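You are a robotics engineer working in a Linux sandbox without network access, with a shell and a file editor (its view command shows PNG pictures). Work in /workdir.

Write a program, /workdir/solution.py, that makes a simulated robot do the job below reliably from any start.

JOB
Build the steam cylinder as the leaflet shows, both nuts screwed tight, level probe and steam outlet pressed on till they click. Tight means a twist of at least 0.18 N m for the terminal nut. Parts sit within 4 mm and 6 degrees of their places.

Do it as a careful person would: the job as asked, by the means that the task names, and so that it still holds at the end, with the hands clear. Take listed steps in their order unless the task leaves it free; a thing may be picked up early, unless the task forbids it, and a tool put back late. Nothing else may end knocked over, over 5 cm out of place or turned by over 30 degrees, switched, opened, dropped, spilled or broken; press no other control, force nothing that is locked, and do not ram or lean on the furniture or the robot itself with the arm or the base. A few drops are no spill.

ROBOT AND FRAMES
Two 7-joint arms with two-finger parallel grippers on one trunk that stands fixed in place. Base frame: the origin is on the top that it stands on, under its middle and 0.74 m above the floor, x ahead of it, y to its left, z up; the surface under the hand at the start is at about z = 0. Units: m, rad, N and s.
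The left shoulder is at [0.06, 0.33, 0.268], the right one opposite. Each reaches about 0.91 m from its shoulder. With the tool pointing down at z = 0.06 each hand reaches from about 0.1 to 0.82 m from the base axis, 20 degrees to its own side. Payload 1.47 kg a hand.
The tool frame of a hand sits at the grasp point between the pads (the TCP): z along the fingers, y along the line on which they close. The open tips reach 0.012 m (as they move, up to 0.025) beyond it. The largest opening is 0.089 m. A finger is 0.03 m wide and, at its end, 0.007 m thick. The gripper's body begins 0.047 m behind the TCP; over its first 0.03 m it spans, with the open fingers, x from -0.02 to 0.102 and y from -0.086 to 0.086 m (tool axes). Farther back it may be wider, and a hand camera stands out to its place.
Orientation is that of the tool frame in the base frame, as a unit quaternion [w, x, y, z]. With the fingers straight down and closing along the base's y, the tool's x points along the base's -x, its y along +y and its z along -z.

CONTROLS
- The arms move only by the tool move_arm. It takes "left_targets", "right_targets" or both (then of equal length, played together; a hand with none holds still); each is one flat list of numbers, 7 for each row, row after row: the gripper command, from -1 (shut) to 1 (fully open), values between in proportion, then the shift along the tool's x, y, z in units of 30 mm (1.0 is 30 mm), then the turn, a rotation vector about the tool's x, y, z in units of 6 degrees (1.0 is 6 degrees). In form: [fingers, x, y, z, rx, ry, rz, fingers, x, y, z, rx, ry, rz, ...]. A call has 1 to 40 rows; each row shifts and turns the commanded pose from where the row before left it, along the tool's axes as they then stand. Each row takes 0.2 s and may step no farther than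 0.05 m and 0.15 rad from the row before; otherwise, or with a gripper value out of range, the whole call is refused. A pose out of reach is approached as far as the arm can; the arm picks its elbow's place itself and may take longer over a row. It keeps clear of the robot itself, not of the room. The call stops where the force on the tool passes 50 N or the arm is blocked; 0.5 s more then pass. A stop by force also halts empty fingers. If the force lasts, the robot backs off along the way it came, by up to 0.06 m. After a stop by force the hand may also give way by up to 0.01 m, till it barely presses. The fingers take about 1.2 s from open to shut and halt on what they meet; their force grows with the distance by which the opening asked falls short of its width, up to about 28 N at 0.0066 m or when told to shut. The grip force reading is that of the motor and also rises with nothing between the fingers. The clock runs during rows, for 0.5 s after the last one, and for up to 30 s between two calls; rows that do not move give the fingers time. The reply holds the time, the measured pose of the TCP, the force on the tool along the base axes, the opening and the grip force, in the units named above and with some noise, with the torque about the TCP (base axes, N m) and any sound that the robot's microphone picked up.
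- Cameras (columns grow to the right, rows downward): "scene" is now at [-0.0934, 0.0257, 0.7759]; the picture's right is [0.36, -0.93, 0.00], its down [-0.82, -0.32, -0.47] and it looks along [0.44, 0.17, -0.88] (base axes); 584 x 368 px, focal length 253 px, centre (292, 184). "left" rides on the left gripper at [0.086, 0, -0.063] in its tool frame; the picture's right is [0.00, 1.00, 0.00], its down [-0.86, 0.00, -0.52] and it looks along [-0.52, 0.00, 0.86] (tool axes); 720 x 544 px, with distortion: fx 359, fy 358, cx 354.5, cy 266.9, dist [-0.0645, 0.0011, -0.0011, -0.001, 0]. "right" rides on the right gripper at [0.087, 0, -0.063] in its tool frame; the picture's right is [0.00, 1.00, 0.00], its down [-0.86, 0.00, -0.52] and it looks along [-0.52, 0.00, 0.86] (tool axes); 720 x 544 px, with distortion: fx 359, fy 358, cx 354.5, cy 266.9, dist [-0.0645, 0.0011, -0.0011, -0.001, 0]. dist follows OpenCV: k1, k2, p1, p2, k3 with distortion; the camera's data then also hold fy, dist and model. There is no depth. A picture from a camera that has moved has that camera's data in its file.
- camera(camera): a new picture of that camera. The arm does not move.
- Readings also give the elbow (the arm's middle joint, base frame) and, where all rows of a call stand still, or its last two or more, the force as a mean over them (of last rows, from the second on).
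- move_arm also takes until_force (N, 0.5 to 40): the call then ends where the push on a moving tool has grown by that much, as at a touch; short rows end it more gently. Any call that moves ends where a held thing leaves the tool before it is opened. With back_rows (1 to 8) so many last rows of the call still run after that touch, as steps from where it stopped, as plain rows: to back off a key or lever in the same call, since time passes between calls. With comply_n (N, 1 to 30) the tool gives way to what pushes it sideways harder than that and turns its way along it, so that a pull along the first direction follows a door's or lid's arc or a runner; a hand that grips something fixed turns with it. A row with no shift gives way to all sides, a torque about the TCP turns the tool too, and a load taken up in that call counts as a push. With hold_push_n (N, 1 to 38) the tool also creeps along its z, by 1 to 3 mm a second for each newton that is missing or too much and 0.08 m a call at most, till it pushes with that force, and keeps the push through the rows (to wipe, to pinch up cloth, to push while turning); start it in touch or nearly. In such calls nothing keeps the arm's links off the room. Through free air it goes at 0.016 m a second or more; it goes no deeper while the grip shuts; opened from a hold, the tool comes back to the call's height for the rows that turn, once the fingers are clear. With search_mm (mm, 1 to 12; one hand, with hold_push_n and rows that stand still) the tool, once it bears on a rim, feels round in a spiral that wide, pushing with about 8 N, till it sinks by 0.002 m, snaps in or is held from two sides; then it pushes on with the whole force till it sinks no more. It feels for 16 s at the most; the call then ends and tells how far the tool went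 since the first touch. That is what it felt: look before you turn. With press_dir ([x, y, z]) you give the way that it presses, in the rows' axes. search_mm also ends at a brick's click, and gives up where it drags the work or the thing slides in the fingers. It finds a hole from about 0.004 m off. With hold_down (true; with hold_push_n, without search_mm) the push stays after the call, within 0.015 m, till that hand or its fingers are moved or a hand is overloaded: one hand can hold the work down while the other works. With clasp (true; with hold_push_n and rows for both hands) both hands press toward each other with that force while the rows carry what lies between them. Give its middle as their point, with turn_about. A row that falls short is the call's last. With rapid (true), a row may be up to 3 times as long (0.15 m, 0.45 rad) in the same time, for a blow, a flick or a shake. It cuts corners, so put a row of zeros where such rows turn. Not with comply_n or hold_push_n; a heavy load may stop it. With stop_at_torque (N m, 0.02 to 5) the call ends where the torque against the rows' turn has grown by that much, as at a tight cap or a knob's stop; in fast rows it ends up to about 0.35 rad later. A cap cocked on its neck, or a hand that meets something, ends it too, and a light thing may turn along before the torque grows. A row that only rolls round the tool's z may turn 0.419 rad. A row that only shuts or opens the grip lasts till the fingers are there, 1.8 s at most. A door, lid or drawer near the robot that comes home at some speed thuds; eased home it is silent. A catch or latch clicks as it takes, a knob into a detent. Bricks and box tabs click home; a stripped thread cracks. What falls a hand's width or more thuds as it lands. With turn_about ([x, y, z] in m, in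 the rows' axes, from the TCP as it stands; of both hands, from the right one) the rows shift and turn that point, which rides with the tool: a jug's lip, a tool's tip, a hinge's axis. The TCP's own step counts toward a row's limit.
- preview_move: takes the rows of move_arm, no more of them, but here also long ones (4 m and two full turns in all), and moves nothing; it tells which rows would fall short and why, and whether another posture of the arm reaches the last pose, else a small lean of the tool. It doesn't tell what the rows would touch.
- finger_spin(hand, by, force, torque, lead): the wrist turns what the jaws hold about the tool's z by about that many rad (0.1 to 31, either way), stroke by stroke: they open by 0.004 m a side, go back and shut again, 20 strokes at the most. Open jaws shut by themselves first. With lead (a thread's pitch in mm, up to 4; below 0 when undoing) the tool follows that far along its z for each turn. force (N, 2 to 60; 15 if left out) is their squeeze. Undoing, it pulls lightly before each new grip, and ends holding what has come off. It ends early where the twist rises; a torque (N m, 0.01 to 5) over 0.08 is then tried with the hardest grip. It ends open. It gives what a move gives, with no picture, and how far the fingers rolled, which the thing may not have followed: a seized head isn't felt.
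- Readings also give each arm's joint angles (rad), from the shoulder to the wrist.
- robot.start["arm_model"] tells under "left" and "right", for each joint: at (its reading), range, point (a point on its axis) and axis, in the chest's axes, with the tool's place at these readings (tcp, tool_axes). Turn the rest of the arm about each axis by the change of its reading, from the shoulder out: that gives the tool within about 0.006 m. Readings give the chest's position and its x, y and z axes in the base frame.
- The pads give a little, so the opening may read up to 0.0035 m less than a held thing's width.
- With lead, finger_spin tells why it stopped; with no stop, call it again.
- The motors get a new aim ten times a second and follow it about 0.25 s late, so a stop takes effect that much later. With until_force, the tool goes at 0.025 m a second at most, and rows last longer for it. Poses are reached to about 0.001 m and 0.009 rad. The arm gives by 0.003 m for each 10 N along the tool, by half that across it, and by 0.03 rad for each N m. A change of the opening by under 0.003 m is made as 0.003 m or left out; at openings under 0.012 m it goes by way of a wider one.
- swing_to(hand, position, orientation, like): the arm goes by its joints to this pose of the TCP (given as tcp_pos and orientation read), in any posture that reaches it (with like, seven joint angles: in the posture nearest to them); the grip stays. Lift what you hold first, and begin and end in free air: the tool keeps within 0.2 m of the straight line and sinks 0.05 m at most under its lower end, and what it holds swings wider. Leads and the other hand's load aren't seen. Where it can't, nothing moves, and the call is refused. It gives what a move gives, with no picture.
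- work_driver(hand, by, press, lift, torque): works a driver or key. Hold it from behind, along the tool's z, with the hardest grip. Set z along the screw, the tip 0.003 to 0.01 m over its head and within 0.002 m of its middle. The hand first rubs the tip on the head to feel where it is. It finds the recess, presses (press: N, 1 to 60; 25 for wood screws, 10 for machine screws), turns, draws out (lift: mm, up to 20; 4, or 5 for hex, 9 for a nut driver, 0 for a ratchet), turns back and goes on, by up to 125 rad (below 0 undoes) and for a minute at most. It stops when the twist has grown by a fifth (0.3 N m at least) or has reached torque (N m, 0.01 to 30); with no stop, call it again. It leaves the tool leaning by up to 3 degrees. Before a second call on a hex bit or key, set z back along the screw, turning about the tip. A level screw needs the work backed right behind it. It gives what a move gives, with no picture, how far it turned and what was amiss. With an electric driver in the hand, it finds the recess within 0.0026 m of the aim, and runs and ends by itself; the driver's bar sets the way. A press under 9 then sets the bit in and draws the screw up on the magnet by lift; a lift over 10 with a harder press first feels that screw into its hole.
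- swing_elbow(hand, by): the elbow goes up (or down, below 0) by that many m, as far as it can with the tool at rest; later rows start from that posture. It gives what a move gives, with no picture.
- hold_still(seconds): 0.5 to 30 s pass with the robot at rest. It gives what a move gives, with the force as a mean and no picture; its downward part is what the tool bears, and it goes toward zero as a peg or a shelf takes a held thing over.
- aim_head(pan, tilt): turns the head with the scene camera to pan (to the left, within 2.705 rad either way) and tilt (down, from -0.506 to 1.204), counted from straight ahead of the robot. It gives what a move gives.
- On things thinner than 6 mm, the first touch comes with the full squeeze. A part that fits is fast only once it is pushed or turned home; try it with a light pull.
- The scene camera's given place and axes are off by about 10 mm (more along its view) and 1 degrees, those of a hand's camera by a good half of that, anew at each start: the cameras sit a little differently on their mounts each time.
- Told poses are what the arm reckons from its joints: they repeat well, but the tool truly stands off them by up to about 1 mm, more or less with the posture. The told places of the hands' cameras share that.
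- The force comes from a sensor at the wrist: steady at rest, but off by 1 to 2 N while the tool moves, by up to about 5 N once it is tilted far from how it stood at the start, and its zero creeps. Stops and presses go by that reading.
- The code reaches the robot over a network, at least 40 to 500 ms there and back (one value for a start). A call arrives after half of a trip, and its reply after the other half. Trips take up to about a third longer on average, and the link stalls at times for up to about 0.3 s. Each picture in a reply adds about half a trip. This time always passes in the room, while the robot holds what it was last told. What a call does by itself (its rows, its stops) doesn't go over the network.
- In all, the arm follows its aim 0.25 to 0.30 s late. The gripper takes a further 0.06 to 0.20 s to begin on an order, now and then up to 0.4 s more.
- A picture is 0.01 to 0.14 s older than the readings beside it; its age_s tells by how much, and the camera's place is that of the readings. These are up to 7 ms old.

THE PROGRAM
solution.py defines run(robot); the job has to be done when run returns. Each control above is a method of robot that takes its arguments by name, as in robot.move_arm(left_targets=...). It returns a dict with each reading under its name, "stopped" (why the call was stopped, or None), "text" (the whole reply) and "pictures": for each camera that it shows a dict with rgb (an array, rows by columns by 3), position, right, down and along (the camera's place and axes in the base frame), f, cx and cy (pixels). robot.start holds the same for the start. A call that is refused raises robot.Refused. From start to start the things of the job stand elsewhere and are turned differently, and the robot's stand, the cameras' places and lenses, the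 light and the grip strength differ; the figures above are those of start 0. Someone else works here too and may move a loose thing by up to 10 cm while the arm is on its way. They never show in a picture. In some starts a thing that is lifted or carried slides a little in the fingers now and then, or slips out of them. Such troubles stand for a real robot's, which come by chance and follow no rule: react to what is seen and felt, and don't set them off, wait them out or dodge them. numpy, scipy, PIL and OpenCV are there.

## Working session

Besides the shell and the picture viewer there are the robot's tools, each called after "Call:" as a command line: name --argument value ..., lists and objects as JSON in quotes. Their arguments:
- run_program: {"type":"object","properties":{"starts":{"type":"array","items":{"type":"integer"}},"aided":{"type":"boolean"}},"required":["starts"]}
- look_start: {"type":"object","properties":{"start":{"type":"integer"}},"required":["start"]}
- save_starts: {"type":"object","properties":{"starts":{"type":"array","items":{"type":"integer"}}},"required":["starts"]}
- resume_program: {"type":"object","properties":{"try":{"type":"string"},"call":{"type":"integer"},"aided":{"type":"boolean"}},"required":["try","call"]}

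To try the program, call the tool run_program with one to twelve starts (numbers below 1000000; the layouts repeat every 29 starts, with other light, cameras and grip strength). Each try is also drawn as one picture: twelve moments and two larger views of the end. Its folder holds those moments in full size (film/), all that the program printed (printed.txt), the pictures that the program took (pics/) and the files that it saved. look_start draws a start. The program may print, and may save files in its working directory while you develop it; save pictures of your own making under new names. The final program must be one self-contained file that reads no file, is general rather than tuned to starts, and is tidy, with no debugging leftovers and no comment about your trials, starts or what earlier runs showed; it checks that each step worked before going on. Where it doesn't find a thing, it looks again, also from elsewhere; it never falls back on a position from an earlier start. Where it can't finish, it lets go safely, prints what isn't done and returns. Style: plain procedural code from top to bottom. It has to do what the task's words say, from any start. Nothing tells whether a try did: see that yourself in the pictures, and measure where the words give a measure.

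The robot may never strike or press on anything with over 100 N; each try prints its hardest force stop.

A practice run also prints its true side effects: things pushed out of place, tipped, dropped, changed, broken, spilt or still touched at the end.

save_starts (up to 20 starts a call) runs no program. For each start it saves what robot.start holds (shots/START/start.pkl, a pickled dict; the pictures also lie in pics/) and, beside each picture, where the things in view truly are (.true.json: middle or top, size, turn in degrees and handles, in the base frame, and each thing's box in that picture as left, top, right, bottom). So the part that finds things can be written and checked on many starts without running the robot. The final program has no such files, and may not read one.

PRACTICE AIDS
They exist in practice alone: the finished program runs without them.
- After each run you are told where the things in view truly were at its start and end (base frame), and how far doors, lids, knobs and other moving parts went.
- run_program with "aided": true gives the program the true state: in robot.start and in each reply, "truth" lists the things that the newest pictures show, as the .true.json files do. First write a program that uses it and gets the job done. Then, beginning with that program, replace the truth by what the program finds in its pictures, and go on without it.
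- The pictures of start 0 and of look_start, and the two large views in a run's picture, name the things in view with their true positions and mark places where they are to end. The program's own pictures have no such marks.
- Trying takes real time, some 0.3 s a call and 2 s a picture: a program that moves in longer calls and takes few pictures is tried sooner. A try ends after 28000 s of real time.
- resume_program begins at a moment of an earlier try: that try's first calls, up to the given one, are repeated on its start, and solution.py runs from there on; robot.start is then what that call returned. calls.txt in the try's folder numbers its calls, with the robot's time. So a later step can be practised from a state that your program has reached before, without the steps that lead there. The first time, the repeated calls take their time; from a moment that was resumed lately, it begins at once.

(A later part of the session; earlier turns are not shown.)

```bash
cd /workdir; cat src/e_vision.py src/f_find.py
```

```text
# ---------------------------------------------------------------- measuring in pictures

MOUNT = {hand: np.eye(4) for hand in HANDS}  # true camera pose in the frame of the told one
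WHITE = {}                                   # the shell's colour as each camera sees it


def edge_field(image, blur):
    """For each pixel a complex number: twice the angle of the edge there, and how clear it is."""
    smooth = cv2.GaussianBlur(image, (0, 0), blur)
    across, down = cv2.Sobel(smooth, -1, 1, 0) / 8, cv2.Sobel(smooth, -1, 0, 1) / 8
    xx, yy, xy = (cv2.GaussianBlur(p.sum(axis=2), (0, 0), blur) for p in (across ** 2, down ** 2, across * down))
    floor = (0.035 * smooth.mean(axis=2) + 1.5) ** 2 / blur
    return ((xx - yy + 2j * xy) / (xx + yy + floor)).astype(np.complex64)


def make_view(hand, picture, tool, opening):
    told = shift(*picture["position"])
    told[:3, :3] = Rotation.from_matrix(np.array([picture[k] for k in ("right", "down", "along")]).T).as_matrix()
    image = picture["rgb"].astype(np.float32)
    return {"hand": hand, "told": told, "tool": tool, "opening": opening, "lens": picture,
            "image": cv2.GaussianBlur(image, (0, 0), 0.7), "sharp": edge_field(image, 0.8), "soft": edge_field(image, 1.6)}


def look(hand):
    picture = call("camera", camera=hand)["pictures"][hand]
    return make_view(hand, picture, tool_pose(hand), reading(hand, "gripper_width"))


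def camera_pose(view):
    return view["told"] @ MOUNT[view["hand"]]


def project(view, points):
    """Pixels of points given in the camera's frame."""
    lens = view["lens"]
    k1, k2, p1, p2, k3 = lens["dist"]
    depth = np.maximum(points[..., 2], 1e-3)
    x, y = points[..., 0] / depth, points[..., 1] / depth
    square = np.minimum(x * x + y * y, 3)
    gain = 1 + square * (k1 + square * (k2 + square * k3))
    return np.stack([lens["f"] * (x * gain + 2 * p1 * x * y + p2 * (square + 2 * x * x)) + lens["cx"],
                     lens["fy"] * (y * gain + p1 * (square + 2 * y * y) + 2 * p2 * x * y) + lens["cy"]], axis=-1)


def in_picture(view, pixels):
    rows, columns = view["sharp"].shape
    return (pixels[..., 0] > 3) & (pixels[..., 0] < columns - 4) & (pixels[..., 1] > 3) & (pixels[..., 1] < rows - 4)


def in_sight(view, points, others):
    """Which base frame points are neither outside the picture nor behind the fingers or the others."""
    camera = camera_pose(view)
    seen = in_picture(view, project(view, apply(inverse(camera), points)))
    for solids, pose in [(fingers(view["opening"] + 0.0005), view["tool"])] + others:
        back = inverse(pose)
        local, eye = apply(back, points[seen]), apply(back, camera[:3, 3])
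        seen[seen] = ~np.any([hidden_by(solid, local, eye) for solid in solids], axis=0)
    return seen


def outline(view, solids, pose, others):
    """The body's edge points that the view shows, in the body's frame, and the edges' normals in the picture."""
    camera = camera_pose(view)
    eye = apply(inverse(pose), camera[:3, 3])
    spacing = 4 * np.linalg.norm(eye - solids[0]["centre"]) / view["lens"]["f"]
    points, directions = map(np.vstack, zip(*[edges_of(s, spacing, eye) for s in solids if s["edges"]]))
    seen = in_sight(view, apply(pose, points), [(solids, pose)] + others)
    points, directions = points[seen], directions[seen]
    to_camera = inverse(camera) @ pose
    along = unit(project(view, apply(to_camera, points + 1e-4 * directions)) - project(view, apply(to_camera, points)))
    return points, np.c_[-along[:, 1], along[:, 0]]


def sample(image, pixels):
    column, row = np.moveaxis(np.rint(pixels).astype(int), -1, 0)
    return image[np.clip(row, 0, image.shape[0] - 1), np.clip(column, 0, image.shape[1] - 1)]


def colours_at(view, points):
    return sample(view["image"], project(view, apply(inverse(camera_pose(view)), points)))


def agreement(view, field, pixels, normals):
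    """Per point, from -1 to 1: whether the picture has an edge there that runs the same way."""
    return (sample(view[field], pixels) * (normals[:, 0] - 1j * normals[:, 1]) ** 2).real * in_picture(view, pixels)


def scan(views, solids, pose, span, others, plane=np.eye(3)[:2]):
    """Slides the body in the plane, up to span either way, to where its edges match best. Gives score and pose."""
    nearest = min(np.linalg.norm(camera_pose(view)[:3, 3] - pose[:3, 3]) for view in views)
    steps = np.linspace(-span, span, 2 * int(span / (0.008 * nearest)) + 3)
    offsets = np.stack(np.meshgrid(steps, steps), axis=-1).reshape(-1, 2) @ plane
    total, count = 0, 5
    for view in views:
        points, normals = outline(view, solids, pose, others)
        keep = slice(None, None, 1 + len(points) // 150)
        back = inverse(camera_pose(view))
        moved = apply(back @ pose, points[keep]) + (offsets @ back[:3, :3].T)[:, None]
        total = total + agreement(view, "soft", project(view, moved), normals[keep]).sum(axis=1)
        count += len(points[keep])
    best = np.argmax(total)
    return total[best] / count, shift(*offsets[best]) @ pose


def nearest_edges(view, pixels, normals, reach):
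    """How far along each normal the picture's edge lies, and how much to trust it."""
    steps = np.arange(-reach - 1, reach + 1.01, 0.5)
    places = pixels[:, None] + steps[:, None] * normals[:, None]
    profile = np.stack([map_coordinates(view["image"][..., k], [places[..., 1], places[..., 0]], order=1, mode="nearest")
                        for k in range(3)], axis=-1)
    slope = np.linalg.norm(profile[:, 2:] - profile[:, :-2], axis=2)
    before, at, after, steps = slope[:, :-2], slope[:, 1:-1], slope[:, 2:], steps[2:-2]
    merit = np.sqrt(at) * (at > before) * (at >= after) * np.exp(-(steps / reach) ** 2)
    pick = np.arange(len(pixels)), np.argmax(merit, axis=1)
    bend = np.minimum(before[pick] - 2 * at[pick] + after[pick], -1e-6)
    found = steps[pick[1]] + np.clip(0.25 * (before[pick] - after[pick]) / bend, -0.3, 0.3)
    clear = agreement(view, "sharp", pixels + found[:, None] * normals, normals)
    return found, np.maximum(clear, 0) * (merit[pick] > 0)


def adjust(views, things, poses_for, spreads, others, reaches=(5, 3, 2, 2)):
    """Finds the values, each within about its spread of zero, for which the things' edges fit the views.

    Each thing is a list of solids, and poses_for(values, view) lists their poses. Gives the values and a score up to 1.
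    """
    spreads = np.array(spreads, float)
    scaled, score = np.zeros(len(spreads)), 0.0
    for reach in reaches:
        gaps, trusts, slopes = [], [], []
        for view in views:
            back = inverse(camera_pose(view))
            placed = list(zip(things, poses_for(scaled * spreads, view)))
            varied = [poses_for((scaled + 0.01 * way) * spreads, view) for way in np.eye(len(spreads))]
            for k, (solids, pose) in enumerate(placed):
                points, normals = outline(view, solids, pose, others + placed[:k] + placed[k + 1:])
                pixels = project(view, apply(back @ pose, points))
                gap, trust = nearest_edges(view, pixels, normals, reach)
                gaps.append(gap)
                trusts.append(trust)
                slopes.append(np.stack([((project(view, apply(back @ poses[k], points)) - pixels) * normals).sum(axis=1) / 0.01
                                        for poses in varied], axis=1))
        gaps, trusts, slopes = np.concatenate(gaps), np.concatenate(trusts), np.vstack(slopes)
        step = np.zeros(len(spreads))
        for _ in range(6):
            weights = trusts / (1 + ((gaps - slopes @ step) / (0.3 * reach)) ** 2)
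            step = np.linalg.solve((slopes.T * weights) @ slopes + np.eye(len(spreads)), (slopes.T * weights) @ gaps - scaled)
        scaled = scaled + step
        score = (trusts * np.exp(-((gaps - slopes @ step) / 0.9) ** 2)).sum() / (len(gaps) + 5)
    return scaled * spreads, score


def nudge(values):
    """The pose for three shifts and three turns."""
    return shift(*values[:3]) @ turn(values[3:6])


def refine(views, solids, pose, spreads, others, frame=None):
    """Fits a body's pose; spreads are three shifts in mm and three turns in degrees, along the frame's axes."""
    frame = shift(*apply(pose, solids[0]["centre"])) if frame is None else frame
    rest = inverse(frame) @ pose
    spreads = np.r_[np.array(spreads[:3]) / 1000, np.radians(spreads[3:])]
    values, score = adjust(views, [solids], lambda values, view: [frame @ nudge(values) @ rest], spreads, others)
    return score, frame @ nudge(values) @ rest


def follow(views, solids, pose, span, spreads, others):
    """Finds a body that has shifted sideways by up to span. Gives score and pose."""
    return refine(views, solids, scan(views, solids, pose, span, others)[1], spreads, others)

# ---------------------------------------------------------------- finding the parts

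SCENE = {"board": None, "shell": None}  # their poses
BUILT = []   # solids of the cylinder as far as it is built
LOOSE = []   # the parts still to be fitted: {"kind", "pose"}


def bodies(without=None):
    """Everything known that can hide or obstruct a part, as solids and pose."""
    return [(BUILT, SCENE["shell"]), (SOLIDS["board"], SCENE["board"])] + [
        (SOLIDS[part["kind"]], part["pose"]) for part in LOOSE if part is not without]


def surface(solids, spacing=0.004):
    return np.vstack([edges_of(solid, spacing)[0] for solid in solids])


def middle(kind, pose):
    return apply(pose, SOLIDS[kind][0]["centre"])


def blockers(views, point, reach, without=None):
    """Those solids that lie near enough to the lines of sight to hide something within reach of the point."""
    lines = np.vstack([np.linspace(point, camera_pose(view)[:3, 3], 40) for view in views])
    near = [([solid for solid in solids if distance_to(solid, apply(inverse(pose), lines)).min() < reach + 0.006], pose)
            for solids, pose in bodies(without)]
    return [body for body in near if body[0]]


def coloured(view, kind, points):
    red, green, blue = np.log((colours_at(view, points) + 1) / WHITE[view["hand"]]).T
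    return np.all([(value > low) & (value < high)
                   for value, (low, high) in zip((red - green, blue - green, green), COLOURS[kind])], axis=0)


def colour_share(views, kind, pose, others):
    """How much of the part, if it stood at this pose, would show its colour."""
    core = dict(SOLIDS[kind][0])
    core["size"] = np.maximum(core["size"] - 0.003, 0.001)
    if core["round"] and core["hole"]:
        core["hole"] += 0.003
    points = apply(pose, surface([core]))
    hits = np.concatenate([coloured(view, kind, points[in_sight(view, points, others)]) for view in views])
    return hits.sum() / (len(hits) + 1)


def resting(kind, point, level, part_tilt, part_heading):
    """The pose of a part that rests on this level with its middle over the point."""
    pose = about_z(part_heading) @ about_y(part_tilt)
    lowest = apply(pose, surface(SOLIDS[kind], 0.002))[:, 2].min()
    return shift(*(point[:2] - middle(kind, pose)[:2]), level - lowest) @ pose


def levels_near(point):
    """Heights of the surfaces near the point that a part could rest on."""
    local = apply(inverse(SCENE["board"]), point)
    levels = [top_of(solid) for solid in SOLIDS["board"] if solid["edges"]
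              and distance_to(solid, np.array([[*local[:2], solid["centre"][2]]]))[0] < 0.03]
    if (abs(local[:2]) > SOLIDS["board"][0]["size"][:2] - 0.02).any():
        levels.append(0.0)
    return sorted(set(np.round(levels, 4)))


def rests_near(kind, point):
    """Poses in which the part could rest near the point, each with how far its fit may stray in mm and degrees."""
    stands = apply(SCENE["board"], ELECTRODE_STANDS)
    if kind == "electrode" and np.linalg.norm(stands[:, :2] - point[:2], axis=1).min() < 0.012:
        stand = shift(*point[:2], BOARD_TOP) @ about_z(heading(SCENE["board"][:3, 1]))
        return [(stand @ about_y(lean), (3, 3, 0.5, 1, 0.3, 1)) for lean in np.arange(-2.4, 2.5, 0.8)]
    level_rests, edge_rests = RESTS[kind]
    levels, rests, axis = levels_near(point), [], shift(*point[:2])
    for level in levels:
        for part_tilt, step in level_rests + (edge_rests if level < levels[-1] else ()):
            first = resting(kind, point, level, part_tilt, 0)
            spreads = (3, 3, 0.7, 0.1, 0.1, 4) if (part_tilt, step) in level_rests else (3, 3, 2, 5, 5, 5)
            rests += [(axis @ about_z(angle) @ inverse(axis) @ first, spreads) for angle in range(0, SYMMETRY.get(kind, 360), step)]
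    return rests


def support_gap(kind, pose):
    """How far the part, at this pose, would float above the board and the table; below zero it would sink into them."""
    points = apply(inverse(SCENE["board"]) @ pose, surface(SOLIDS[kind], 0.003))
    solids = [solid for solid in SOLIDS["board"] if solid["edges"]]
    return min(points[:, 2].min(), *(distance_to(solid, points).min() for solid in solids))


def judged(views, kind, fit, others):
    """The score of a fit, lowered where its colour or its support is wrong."""
    score, pose = fit
    if kind != "electrode":
        score *= min(1, 0.3 + 1.4 * colour_share(views, kind, pose, others))
        score *= np.exp(-(max(0, abs(support_gap(kind, pose)) - 0.0015) / 0.003) ** 2)
    return score, pose


def best(fits):
    return max(fits, key=lambda fit: fit[0])


def identify(views, kind, point, span, without=None):
    """Finds how a part lies within span of the point. Gives score and pose."""
    views = [view for view in views if in_picture(view, project(view, apply(inverse(camera_pose(view)), point)))]
    if not views:
        return 0.0, None
    views = sorted(views, key=lambda view: np.linalg.norm(camera_pose(view)[:3, 3] - point))[:3]
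    solids = SOLIDS[kind]
    others = blockers(views, point, span + np.linalg.norm(surface(solids) - solids[0]["centre"], axis=1).max(), without)
    rough = sorted((scan(views, solids, pose, span, others) + (spreads,) for pose, spreads in rests_near(kind, point)),
                   key=lambda fit: -fit[0])
    likely = sorted((judged(views, kind, fit[:2], others) + fit[2:] for fit in rough[:24]), key=lambda fit: -fit[0])
    return best(judged(views, kind, refine(views, solids, pose, spreads, others), others) for _, pose, spreads in likely[:6])


def patches(views, kind, count):
    """The places on and round the board where the kind's colour is thickest."""
    cell = 0.0025
    x, y = np.meshgrid(np.arange(-0.3, 0.32, cell), np.arange(-0.445, 0.445, cell))
    points = apply(SCENE["board"], np.c_[x.ravel(), y.ravel(), np.full(x.size, 0.024)])
    for view in views:
        view.setdefault("ground", in_sight(view, points, [(SOLIDS["shell"], SCENE["shell"])]))
    votes = sum(coloured(view, kind, points) & view["ground"] for view in views) / (sum(view["ground"] for view in views) + 0.3)
    inner, outer = PATCHES[kind]
    steps = np.arange(-int(1.6 * outer / cell), int(1.6 * outer / cell) + 1) * cell
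    radius = np.hypot(steps, steps[:, None])
    inside, around = (radius >= inner) & (radius <= outer), radius > 1.3 * outer
    strength = cv2.filter2D(votes.reshape(x.shape), -1, inside / inside.sum() - 0.7 * around / around.sum()).ravel()
    found = []
    while len(found) < count and strength.max() > 0.06:
        found.append(points[np.argmax(strength)])
        strength[np.linalg.norm(points - found[-1], axis=1) < 2 * outer] = 0
    return found


def leads(views, kind, count):
    """Scores and poses of what looks like such a part in these views, best first."""
    places = list(apply(SCENE["board"], ELECTRODE_STANDS)) if kind == "electrode" else patches(views, kind, count + 3)
    span = 0.004 if kind == "electrode" else 0.02 if kind in ("strainer", "bar") else 0.012
    found = []
    for score, pose in sorted((identify(views, kind, place, span) for place in places), key=lambda fit: -fit[0]):
        if score > 0.08 and all(np.linalg.norm(middle(kind, pose) - middle(kind, other)) > 0.015 for _, other in found):
            found.append((score, pose))
    return found


def find_shell(views):
    """Searches the whole work area for the shell's rim. Gives score and pose."""
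    return best(scan(views, SOLIDS["shell"][:2], shift(x, y), 0.04, [])
                for x in np.arange(0.24, 0.53, 0.07) for y in np.arange(-0.2, 0.45, 0.07))


def fit_mount(hand, views, names):
    """Adjusts how the camera sits on the hand, together with the named things' places. Gives the score."""
    def poses(values):
        return [SCENE[name] @ nudge([x, y, 0, 0, 0, angle]) for name, (x, y, angle) in zip(names, values[6:].reshape(-1, 3))]

    def poses_for(values, view):
        return camera_pose(view) @ inverse(nudge(values)) @ inverse(camera_pose(view)) @ poses(values)

    spreads = [0.004] * 3 + [0.01] * 3 + [0.003, 0.003, 0.03] * len(names)
    values, score = adjust(views, [SOLIDS[name] for name in names], poses_for, spreads, [], (5, 4, 3, 3, 2, 2))
    MOUNT[hand] = MOUNT[hand] @ nudge(values)
    SCENE.update(zip(names, poses(values)))
    return score


def calibrate(hand, round_views, far_views):
    """Measures the camera's mount, the shell and the board, from views all round the shell and others. Gives the score."""
    rows, places = [], []
    for view in round_views:
        _, pose = best(scan([view], SOLIDS["shell"], shift(z=z) @ SCENE["shell"], 0.024, []) for z in np.linspace(-0.016, 0.016, 9))
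        places.append(pose[:3, 3])
        rows.append(np.c_[-camera_pose(view)[:3, :3], np.eye(3)[:, :2]])
    rough = np.linalg.lstsq(np.vstack(rows), np.concatenate(places), rcond=None)[0]
    MOUNT[hand] = MOUNT[hand] @ shift(*rough[:3])
    SCENE["shell"] = shift(*rough[3:])
    score = fit_mount(hand, round_views, ["shell"])
    _, SCENE["board"] = best(scan(round_views, SOLIDS["board"], SCENE["shell"] @ about_z(angle), 0.006, [(SOLIDS["shell"], SCENE["shell"])])
                             for angle in np.arange(-5, 5.1, 0.5))
    fit_mount(hand, round_views + far_views, ["shell", "board"])
    rim = apply(SCENE["shell"], edges_of(tube(78.4, 148.9, 149), 0.01)[0])
    WHITE[hand] = np.median(np.vstack([colours_at(view, rim) for view in round_views]), axis=0)
    return score
```

```bash
cd /workdir; cat src/g_plan.py src/h_move.py
```

```text
# ---------------------------------------------------------------- planning grasps

def site(z, width, depth, rank=0, y=0, turned=(0, 0, 0)):
    """A place for the pads, in mm: they close along its y and the tips pass it by up to depth. Rank 0 is best."""
    return {"frame": shift(0, y / 1000, z / 1000) @ turn(np.radians(turned)), "width": width / 1000,
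            "depth": depth / 1000, "rank": rank}


ENDWAYS = (90, 0, 0)
SITES = {
    "strainer": [site(99, 12.8, 10), site(70, 30.2, 12, 2)],
    "electrode": [site(145, 5.7, 20, turned=(0, 0, 90)), site(145, 5.7, 20, 2)],
    "bar": [site(5, 26, 3.5, turned=(0, 0, 90))] + [site(8, 26, 5, 1, y, (0, 0, 90)) for y in (-47, 47)],
    "gasket": [site(2.5, 8.4, 2, 0, y) for y in (71.4, -71.4)],
    "lid": [site(16, 24, 8, turned=(0, 0, angle)) for angle in range(0, 360, 15)],
    "washer": [site(2.4, 24, 4.5)],
    "nut": [site(9, 25.6, 5), site(6, 25.6, 5, 1), site(12.5, 25.6, 5, 1), site(7, 14, 7, 3, turned=ENDWAYS)],
    "probe": [site(46, 16, 8), site(18, 4.8, 6, 3), site(28, 55.8, 6, 4, turned=ENDWAYS)],
    "outlet": [site(36, 22.8, 9), site(10, 33.6, 9, 1), site(23, 45.8, 9, 3, turned=ENDWAYS)],
}
TURNS = np.array([about_z(angle) for angle in range(0, 360, 15)])
LEANS = (0, -15, -30, 15, 25, -45, -68)
MOST_SLOPE = 0.28  # of the line on which the fingers close

# The tilts in which a part is laid down to be gripped anew, the one nearest to its seat first; and where.
STAGES = {"strainer": (0, 90), "electrode": (94,), "nut": (0, 90, 180), "probe": (90,), "outlet": (101, 0, 180)}
SPOTS = [(0.09, -0.36), (0.04, -0.36), (0.12, -0.33), (-0.125, -0.27), (-0.125, -0.2), (0.05, 0.14), (0.05, 0.22),
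         (-0.125, -0.12), (0.12, -0.11), (0.05, 0.29), (-0.06, 0.28)]

# Round the board: table, leaflet, wall, what stands beyond its two ends, and the room under the shell's rim.
SURROUNDINGS = [box(-600, 600, -900, 900, -50, 0), box(385, 500, -900, 900, 0, 900), box(185, 400, -40, 900, 0, 60),
                box(215, 400, -40, 900, 0, 130), box(250, 400, -40, 900, 0, 270),
                box(-170, 170, -900, -440, 0, 78), box(-170, 170, -900, -475, 0, 150), box(-200, 200, 440, 900, 0, 60),
                tube(81, 12, 133, hole=74)]
TRUNK = [tube(55, 0, 800), tube(65, 0, 340, x=60, y=330), tube(65, 0, 340, x=60, y=-330)]
ROOMY, TIGHT, GROUND_GAP = 0.004, 0.001, 0.0012
TRAVEL_LEVELS = (0.26, 0.23, 0.205)


def shape(solids, pose=np.eye(4)):
    """Solids prepared for clearance checks."""
    return {"solids": solids, "points": apply(pose, surface(solids, 0.005)), "back": inverse(pose),
            "centres": np.array([solid["centre"] for solid in solids]), "sizes": np.array([solid["size"] for solid in solids])}


@lru_cache(maxsize=None)
def hand_shape(opening, closing_to=None):
    return shape(fingers(opening, closing_to) + HAND_BODY)


@lru_cache(maxsize=None)
def part_shape(kind):
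    return shape(SOLIDS[kind])


def room_without(part):
    """The obstacles while this part is handled."""
    return [shape(*body) for body in bodies(part) + [(SURROUNDINGS, SCENE["board"]), (TRUNK, np.eye(4))]]


def keeps_off(points, body, margin):
    """Whether all the points stay margin away from the body."""
    local = apply(body["back"], points)
    near = (body["centres"] + body["sizes"] + margin > local.min(axis=0)) & (body["centres"] - body["sizes"] - margin < local.max(axis=0))
    return all(distance_to(body["solids"][k], local).min() >= margin for k in np.flatnonzero(near.all(axis=1)))


def is_clear(body, pose, room, margin):
    """Whether the body stays margin away from what is beside it and GROUND_GAP above what is under it."""
    pose = shift(z=max(margin - GROUND_GAP, 0)) @ pose
    points, back = apply(pose, body["points"]), inverse(pose)
    return (all(keeps_off(points, other, margin) for other in room)
            and all(keeps_off(apply(back, other["points"]), body, margin) for other in room))


def lean_of(tool):
    return np.degrees(np.arctan2(-tool[..., 2, 0], -tool[..., 2, 2]))


def strain(hand, tool):
    """How awkward a pose is: the arm folded or stretched, the wrist rolled far, the hand leaning."""
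    outward = tool[:2, 3] - ROBOT["arms"][hand]["point"][0][:2]
    roll = wrapped(heading(tool[:3, 1]) + 90 - heading(outward))
    return 4 * abs(np.linalg.norm(outward) - 0.38) + abs(roll) / 360 + abs(lean_of(tool)) / 12 + 8 * abs(tool[2, 1])


def raised(tool, points, level):
    """The tool's pose, lifted until none of the points that ride with it is below level."""
    return shift(z=max(0, level - apply(tool, points)[:, 2].min())) @ tool


def in_reach(hand, tool, points, room):
    """Whether the arm can come down to this pose with its forearm clear of the room."""
    model, joints = ROBOT["arms"][hand], posture(hand, tool)
    if joints is None or posture(hand, raised(tool, points, TRAVEL_LEVELS[-1])) is None:
        return False
    links = arm_chain(model, joints)
    forearm = np.linspace(apply(links[5], model["point"][5]), apply(links[3], model["point"][3]), 10)[:8]
    return all(keeps_off(forearm, other, 0.052) for other in room)


def turned_copies(kind, pose):
    """The poses in which the part looks just the same."""
    if kind not in SYMMETRY:
        pose = shift(*pose[:3, 3]) @ about_z(heading(pose[:3, 2])) @ about_y(tilt(pose))
    return pose @ TURNS[::SYMMETRY.get(kind, 15) // 15]


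def fingerprint(pose):
    return (pose.round(4) + 0).tobytes()


def pad_points(place, lean, headroom):
    """Where on the pad the site may lie so that the pad's lower corner stays off the ground: across and depth."""
    sine, cosine = np.sin(np.radians(lean)), np.cos(np.radians(lean))
    options = [(across, min(place["depth"], (headroom - GROUND_GAP - 0.0003 - 0.015 * abs(sine) + across * sine) / cosine))
               for across in np.array([0, 4, -4, 8, -8, 11, -11]) / 1000]
    options = [(across, depth) for across, depth in options if depth >= (min(place["depth"], 0.005) if lean else 0)]
    options = options[:1] + [option for option in options[1:] if abs(option[0]) == 0.008]
    return options + [(across, depth / 2) for across, depth in options if not lean]


def grasps(kind, pose):
    """All ways to take the part, best first. Each has the tool's pose and the grip: the part in the tool's frame."""
    found, tried = [], set()
    levels = levels_near(middle(kind, pose))[:2]
    for place, copy in product(SITES[kind], turned_copies(kind, pose)):
        frame = copy @ place["frame"]
        pitch = np.degrees(np.arctan2(-frame[2, 0], frame[2, 2]))
        facing = frame @ about_y(-pitch)
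        if abs(frame[2, 1]) > MOST_SLOPE or fingerprint(facing) in tried:
            continue
        tried.add(fingerprint(facing))
        height = frame[2, 3] - abs(frame[2, 1]) * (place["width"] / 2 + 0.012)
        for lean in LEANS:
            for across, depth in {pad for level in levels for pad in pad_points(place, lean, height - level)}:
                pad = shift(across, 0, finger_reach(place["width"]) - depth)
                hold = pad @ about_y(lean - 180)
                tool, grip = facing @ inverse(hold), hold @ about_y(pitch) @ inverse(place["frame"])
                cost = place["rank"] + 150 * (place["depth"] - depth) + 150 * abs(across)
                found += [{"kind": kind, "hand": hand, "tool": tool, "grip": grip, "width": place["width"], "pad": pad,
                           "cost": cost + strain(hand, tool)} for hand in HANDS]
    return sorted(found, key=lambda grasp: grasp["cost"])


def load_points(grasp):
    """Points of the hand and of the part that it holds, in the tool's frame."""
    return np.vstack([hand_shape(grasp["width"])["points"], apply(grasp["grip"], part_shape(grasp["kind"])["points"])])


def opening_for(grasp, margin):
    return grasp["width"] + 3 * margin + 0.002


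def can_take(grasp, room, margin):
    return (is_clear(hand_shape(opening_for(grasp, margin), grasp["width"]), grasp["tool"], room, margin)
            and is_clear(hand_shape(grasp["width"] + 0.002), inverse(grasp["grip"]), [part_shape(grasp["kind"])], 0.0002)
            and in_reach(grasp["hand"], grasp["tool"], load_points(grasp), room))


def goal_at(kind, pose, lowest_lean, highest_lean):
    return {"pose": pose, "copies": turned_copies(kind, pose), "leans": (lowest_lean, highest_lean)}


def placements(grasp, goal, room):
    """Poses of the tool that bring the part to the goal and leave the hand room to open, best first."""
    opened = hand_shape(grasp["width"] + 0.007, grasp["width"])
    tools = goal["copies"] @ inverse(grasp["grip"])
    tools = tools[(abs(tools[:, 2, 1]) < MOST_SLOPE) & (lean_of(tools) > goal["leans"][0]) & (lean_of(tools) < goal["leans"][1])]
    for margin, low in product((ROOMY, 0.0005), sorted(tools, key=lambda tool: strain(grasp["hand"], tool))):
        tool = raised(low, opened["points"], BOARD_TOP + GROUND_GAP + 0.0003)
        if (tool[2, 3] - low[2, 3] < 0.009 and is_clear(opened, tool, room, margin)
                and in_reach(grasp["hand"], tool, load_points(grasp), room)):
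            yield tool


def transfers(kind, pose, goals, room, margins):
    """Each grasp that can bring the part from this pose to one of the goals, with that goal."""
    reached = {}
    for margin, grasp in product(margins, grasps(kind, pose)):
        key = (grasp["hand"], fingerprint(grasp["grip"]))
        if key not in reached:
            reached[key] = next((goal for goal in goals if next(placements(grasp, goal, room), None) is not None), None)
        if reached[key] and (margin >= ROOMY or lean_of(grasp["tool"]) > -40) and can_take(grasp, room, margin):
            yield dict(grasp, opening=opening_for(grasp, margin)), reached[key]


def free_spots(kind, part_tilt, room):
    """Goals on the board where the part can be laid down in this tilt."""
    headings = (0, 90) if kind == "bar" else (0,) if part_tilt % 180 == 0 else (45, 75, 100)
    for spot, angle in product(SPOTS, headings):
        pose = resting(kind, apply(SCENE["board"], [*spot, 0]), BOARD_TOP, part_tilt, angle)
        if is_clear(part_shape(kind), shift(z=0.002) @ pose, room, 0.012):
            yield goal_at(kind, pose, -46, 46)


def plans(part, seat):
    """Grasps with their goals: the seat if that can be done at once, else a spot from which to go on."""
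    kind, room = part["kind"], room_without(part)
    yield from transfers(kind, part["pose"], [seat], room, (ROOMY, TIGHT))
    known = [seat]
    for part_tilt in STAGES.get(kind, (0,)):
        onward = list(known)
        spots = (spot for spot in free_spots(kind, part_tilt, room) if np.linalg.norm((spot["pose"] - part["pose"])[:3, 3]) > 0.01
                 and any(transfers(kind, spot["pose"], onward, room, (0.006,))))
        while some := list(islice(spots, 3)):
            yield from transfers(kind, part["pose"], some, room, (ROOMY, TIGHT))
            known += some


# ---------------------------------------------------------------- getting about

PARKING = {"left": hand_pose((0.3, 0.55, 0.33), 180), "right": hand_pose((0.3, -0.52, 0.33), 180)}
HELD = {}  # the grasp by which a hand holds a part


def riding(hand):
    """Points of the hand and of what it holds, in the tool's frame."""
    return load_points(HELD[hand]) if hand in HELD else hand_shape(0.018)["points"]


def has_hold(hand, grasp):
    return abs(reading(hand, "gripper_width") - grasp["width"]) < 0.0035


def check_hold(hand):
    if hand in HELD and not has_hold(hand, HELD[hand]):
        raise Trouble("the %s has slipped" % HELD[hand]["kind"])


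def creep(hand, goal, force=8, step=0.005):
    """Moves slowly and stops at a touch. True if the way was free."""
    stopped = move(hand, goal, step, until_force=force)["stopped"]
    check_hold(hand)
    return not stopped


def glide(hand, goal, force=8):
    """Moves slowly along a way that should be free."""
    if not creep(hand, goal, force):
        raise Trouble("the %s hand met something on its way" % hand)


def headroom(hand, tool):
    """How far above this pose the hand and its load are well clear of everything."""
    if apply(tool, riding(hand))[:, 2].min() > TRAVEL_LEVELS[1]:
        return 0
    room, opened = room_without(None), hand_shape(round(reading(hand, "gripper_width"), 2))
    for height in np.arange(0, 0.3, 0.015):
        pose = shift(z=height - 0.025) @ tool
        if is_clear(opened, pose, room, 0.012) and (
                hand not in HELD or is_clear(part_shape(HELD[hand]["kind"]), pose @ HELD[hand]["grip"], room, 0.012)):
            break
    return height


def lift_clear(hand):
    """Rises until the hand and its load are above everything on the board, slowly while things are near."""
    for level in TRAVEL_LEVELS:
        top = raised(AIM[hand], riding(hand), level)
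        climb = top[2, 3] - AIM[hand][2, 3]
        if climb < 0.002:
            return
        if reachable(hand, top):
            if slow := min(climb, headroom(hand, AIM[hand])):
                glide(hand, shift(z=slow) @ AIM[hand], 15)
            if slow < climb:
                move(hand, top)
            check_hold(hand)
            return
    raise Trouble("the %s hand cannot rise" % hand)


def park(hand):
    if not np.allclose(AIM[hand], PARKING[hand]):
        lift_clear(hand)
        if not swing(hand, PARKING[hand]):
            raise Trouble("the %s hand cannot get out of the way" % hand)


def is_near(pose, other, distance, degrees):
    return (np.linalg.norm(pose[:3, 3] - other[:3, 3]) < distance
            and np.linalg.norm(turn_vector(inverse(pose) @ other)) < np.radians(degrees))


def is_over(pose, other):
    """Whether the two poses differ by little more than their height."""
    return is_near(shift(z=other[2, 3] - pose[2, 3]) @ pose, other, 0.008, 4)


def approach(hand, goal, opening):
    """Brings the hand to goal from above, with this opening. False if the arm cannot get there."""
    if not is_over(AIM[hand], goal):
        lift_clear(hand)
        park(HANDS[1 - HANDS.index(hand)])
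        if not any(swing(hand, raised(goal, riding(hand), level)) for level in TRAVEL_LEVELS):
            return False
        check_hold(hand)
    if opening != OPENING[hand]:
        jaws(hand, opening)
    if is_near(AIM[hand], goal, 0.0005, 0.1):
        return True
    if not reachable(hand, goal):
        return False
    slow = headroom(hand, goal)
    if AIM[hand][2, 3] > goal[2, 3] + slow + 0.01:
        move(hand, shift(z=slow) @ goal, 0.025)
    if not is_near(AIM[hand], goal, 0.0005, 0.1):
        glide(hand, goal)
    check_hold(hand)
    return True


# ---------------------------------------------------------------- looking round

CAMERA = (0.086, 0, -0.063)  # in the tool's frame
OVERVIEW_LINES = {"left": (0.26, 0.12), "right": (-0.22, -0.04)}
OVERVIEWS = ((0.36, 0, -20), (0.28, 180, -10), (0.4, 90, -10))  # x, yaw and lean of the hand, one for each round
SEARCH_ORDER = ("electrode", "strainer", "lid", "gasket", "bar", "outlet", "probe", "washer", "nut")
SURE, PLAUSIBLE = 0.36, 0.2  # scores


def views_from(hand, tools):
    return [look(hand) for tool in tools if approach(hand, tool, FULL_OPENING)]


def overview(hand, x, yaw, lean):
    return views_from(hand, [hand_pose((x, y, 0.31), yaw, lean) for y in OVERVIEW_LINES[hand]])


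def views_round_shell(hand):
    place = SCENE["shell"][:2, 3]
    outward = heading(place - ROBOT["arms"][hand]["point"][0][:2])
    return views_from(hand, [hand_pose((*place, 0.28), outward + roll, 0) for roll in (45, 135, 225, 315)])


def get_bearings():
    """Finds the shell and the board, and measures how both cameras sit. Gives the views of the board."""
    BUILT[:] = [dict(solid) for solid in SOLIDS["shell"]]
    for viewpoint in OVERVIEWS:
        views = []
        for hand in HANDS:
            far_views = overview(hand, *viewpoint)
            MOUNT[hand] = np.eye(4)
            if not views:
                _, SCENE["shell"] = find_shell(far_views)
            round_views = views_round_shell(hand)
            if len(round_views) < 3 or calibrate(hand, round_views, far_views) < SURE:
                break
            views += far_views
        else:
            return views
    raise Trouble("the cylinder shell was not found")


def close_views(point, without=None):
    """Two views of the point from near by and from different sides, as far as the arms allow."""
    room, views = room_without(without), []
    options = [(hand, hand_pose(point, yaw, lean) @ shift(z=-distance), distance)
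               for hand, yaw, lean, distance in product(HANDS, range(0, 360, 45), (0, -20), (0.12, 0.2, 0.28))]
    for hand, tool, _ in sorted(options, key=lambda option: strain(*option[:2]) + 15 * option[2]):
        if views and (hand != views[0]["hand"] or tool[:3, 1] @ views[0]["tool"][:3, 1] > 0.2):
            continue
        hidden = any(hidden_by(solid, apply(inverse(pose), [point]), apply(inverse(pose) @ tool, CAMERA))[0]
                     for solids, pose in bodies(without) for solid in solids)
        opened = hand_shape(FULL_OPENING)
        if not hidden and is_clear(opened, shift(z=-0.02) @ tool, room, 0.012) and in_reach(hand, tool, opened["points"], room):
            views += views_from(hand, [tool])
            if len(views) == 2:
                break
    return views


def inspect(part):
    """Looks closely at a part and notes how it lies. False if it is not there."""
    point = middle(part["kind"], part["pose"])
    score, pose = identify(close_views(point, part), part["kind"], point, 0.014, part)
    if score > PLAUSIBLE:
        gap = support_gap(part["kind"], pose)
        part["pose"] = shift(z=-gap * (abs(gap) < 0.003)) @ pose
    return score > PLAUSIBLE


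def take_stock(kinds, views=None):
    """Finds where these parts lie, looking again from elsewhere for any that is missing."""
    LOOSE.clear()
    for viewpoint in OVERVIEWS:
        views = views or [view for hand in HANDS for view in overview(hand, *viewpoint)]
        for kind in SEARCH_ORDER:
            missing = kinds.count(kind) - sum(part["kind"] == kind for part in LOOSE)
            for score, pose in leads(views, kind, missing) if missing else ():
                part = {"kind": kind, "pose": pose}
                if missing and is_new(part) and (score > SURE or inspect(part)) and is_new(part):
                    LOOSE.append(part)
                    missing -= 1
        if len(LOOSE) == len(kinds):
            break
        views = None


def is_new(part):
    """Whether no known part already lies there."""
    return all(np.linalg.norm(middle(part["kind"], part["pose"]) - middle(other["kind"], other["pose"])) > 0.014 for other in LOOSE)


def review_cylinder(views, others):
    """Measures anew where the cylinder stands and how its studs lean."""
    _, SCENE["shell"] = refine(views, BUILT, SCENE["shell"], (1, 1, 0.5, 0.01, 0.01, 0.5), others, SCENE["shell"])
    for pin in BUILT:
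        if pin["name"] in ("stud", "collar", "peg"):
            rest = [solid for solid in BUILT if solid is not pin]
            score, pose = follow(views, [pin], SCENE["shell"], 0.006, (1, 1, 0.01, 0.01, 0.01, 0.01), others + [(rest, SCENE["shell"])])
            if score > PLAUSIBLE:
                pin["centre"] = apply(inverse(SCENE["shell"]) @ pose, pin["centre"])
```

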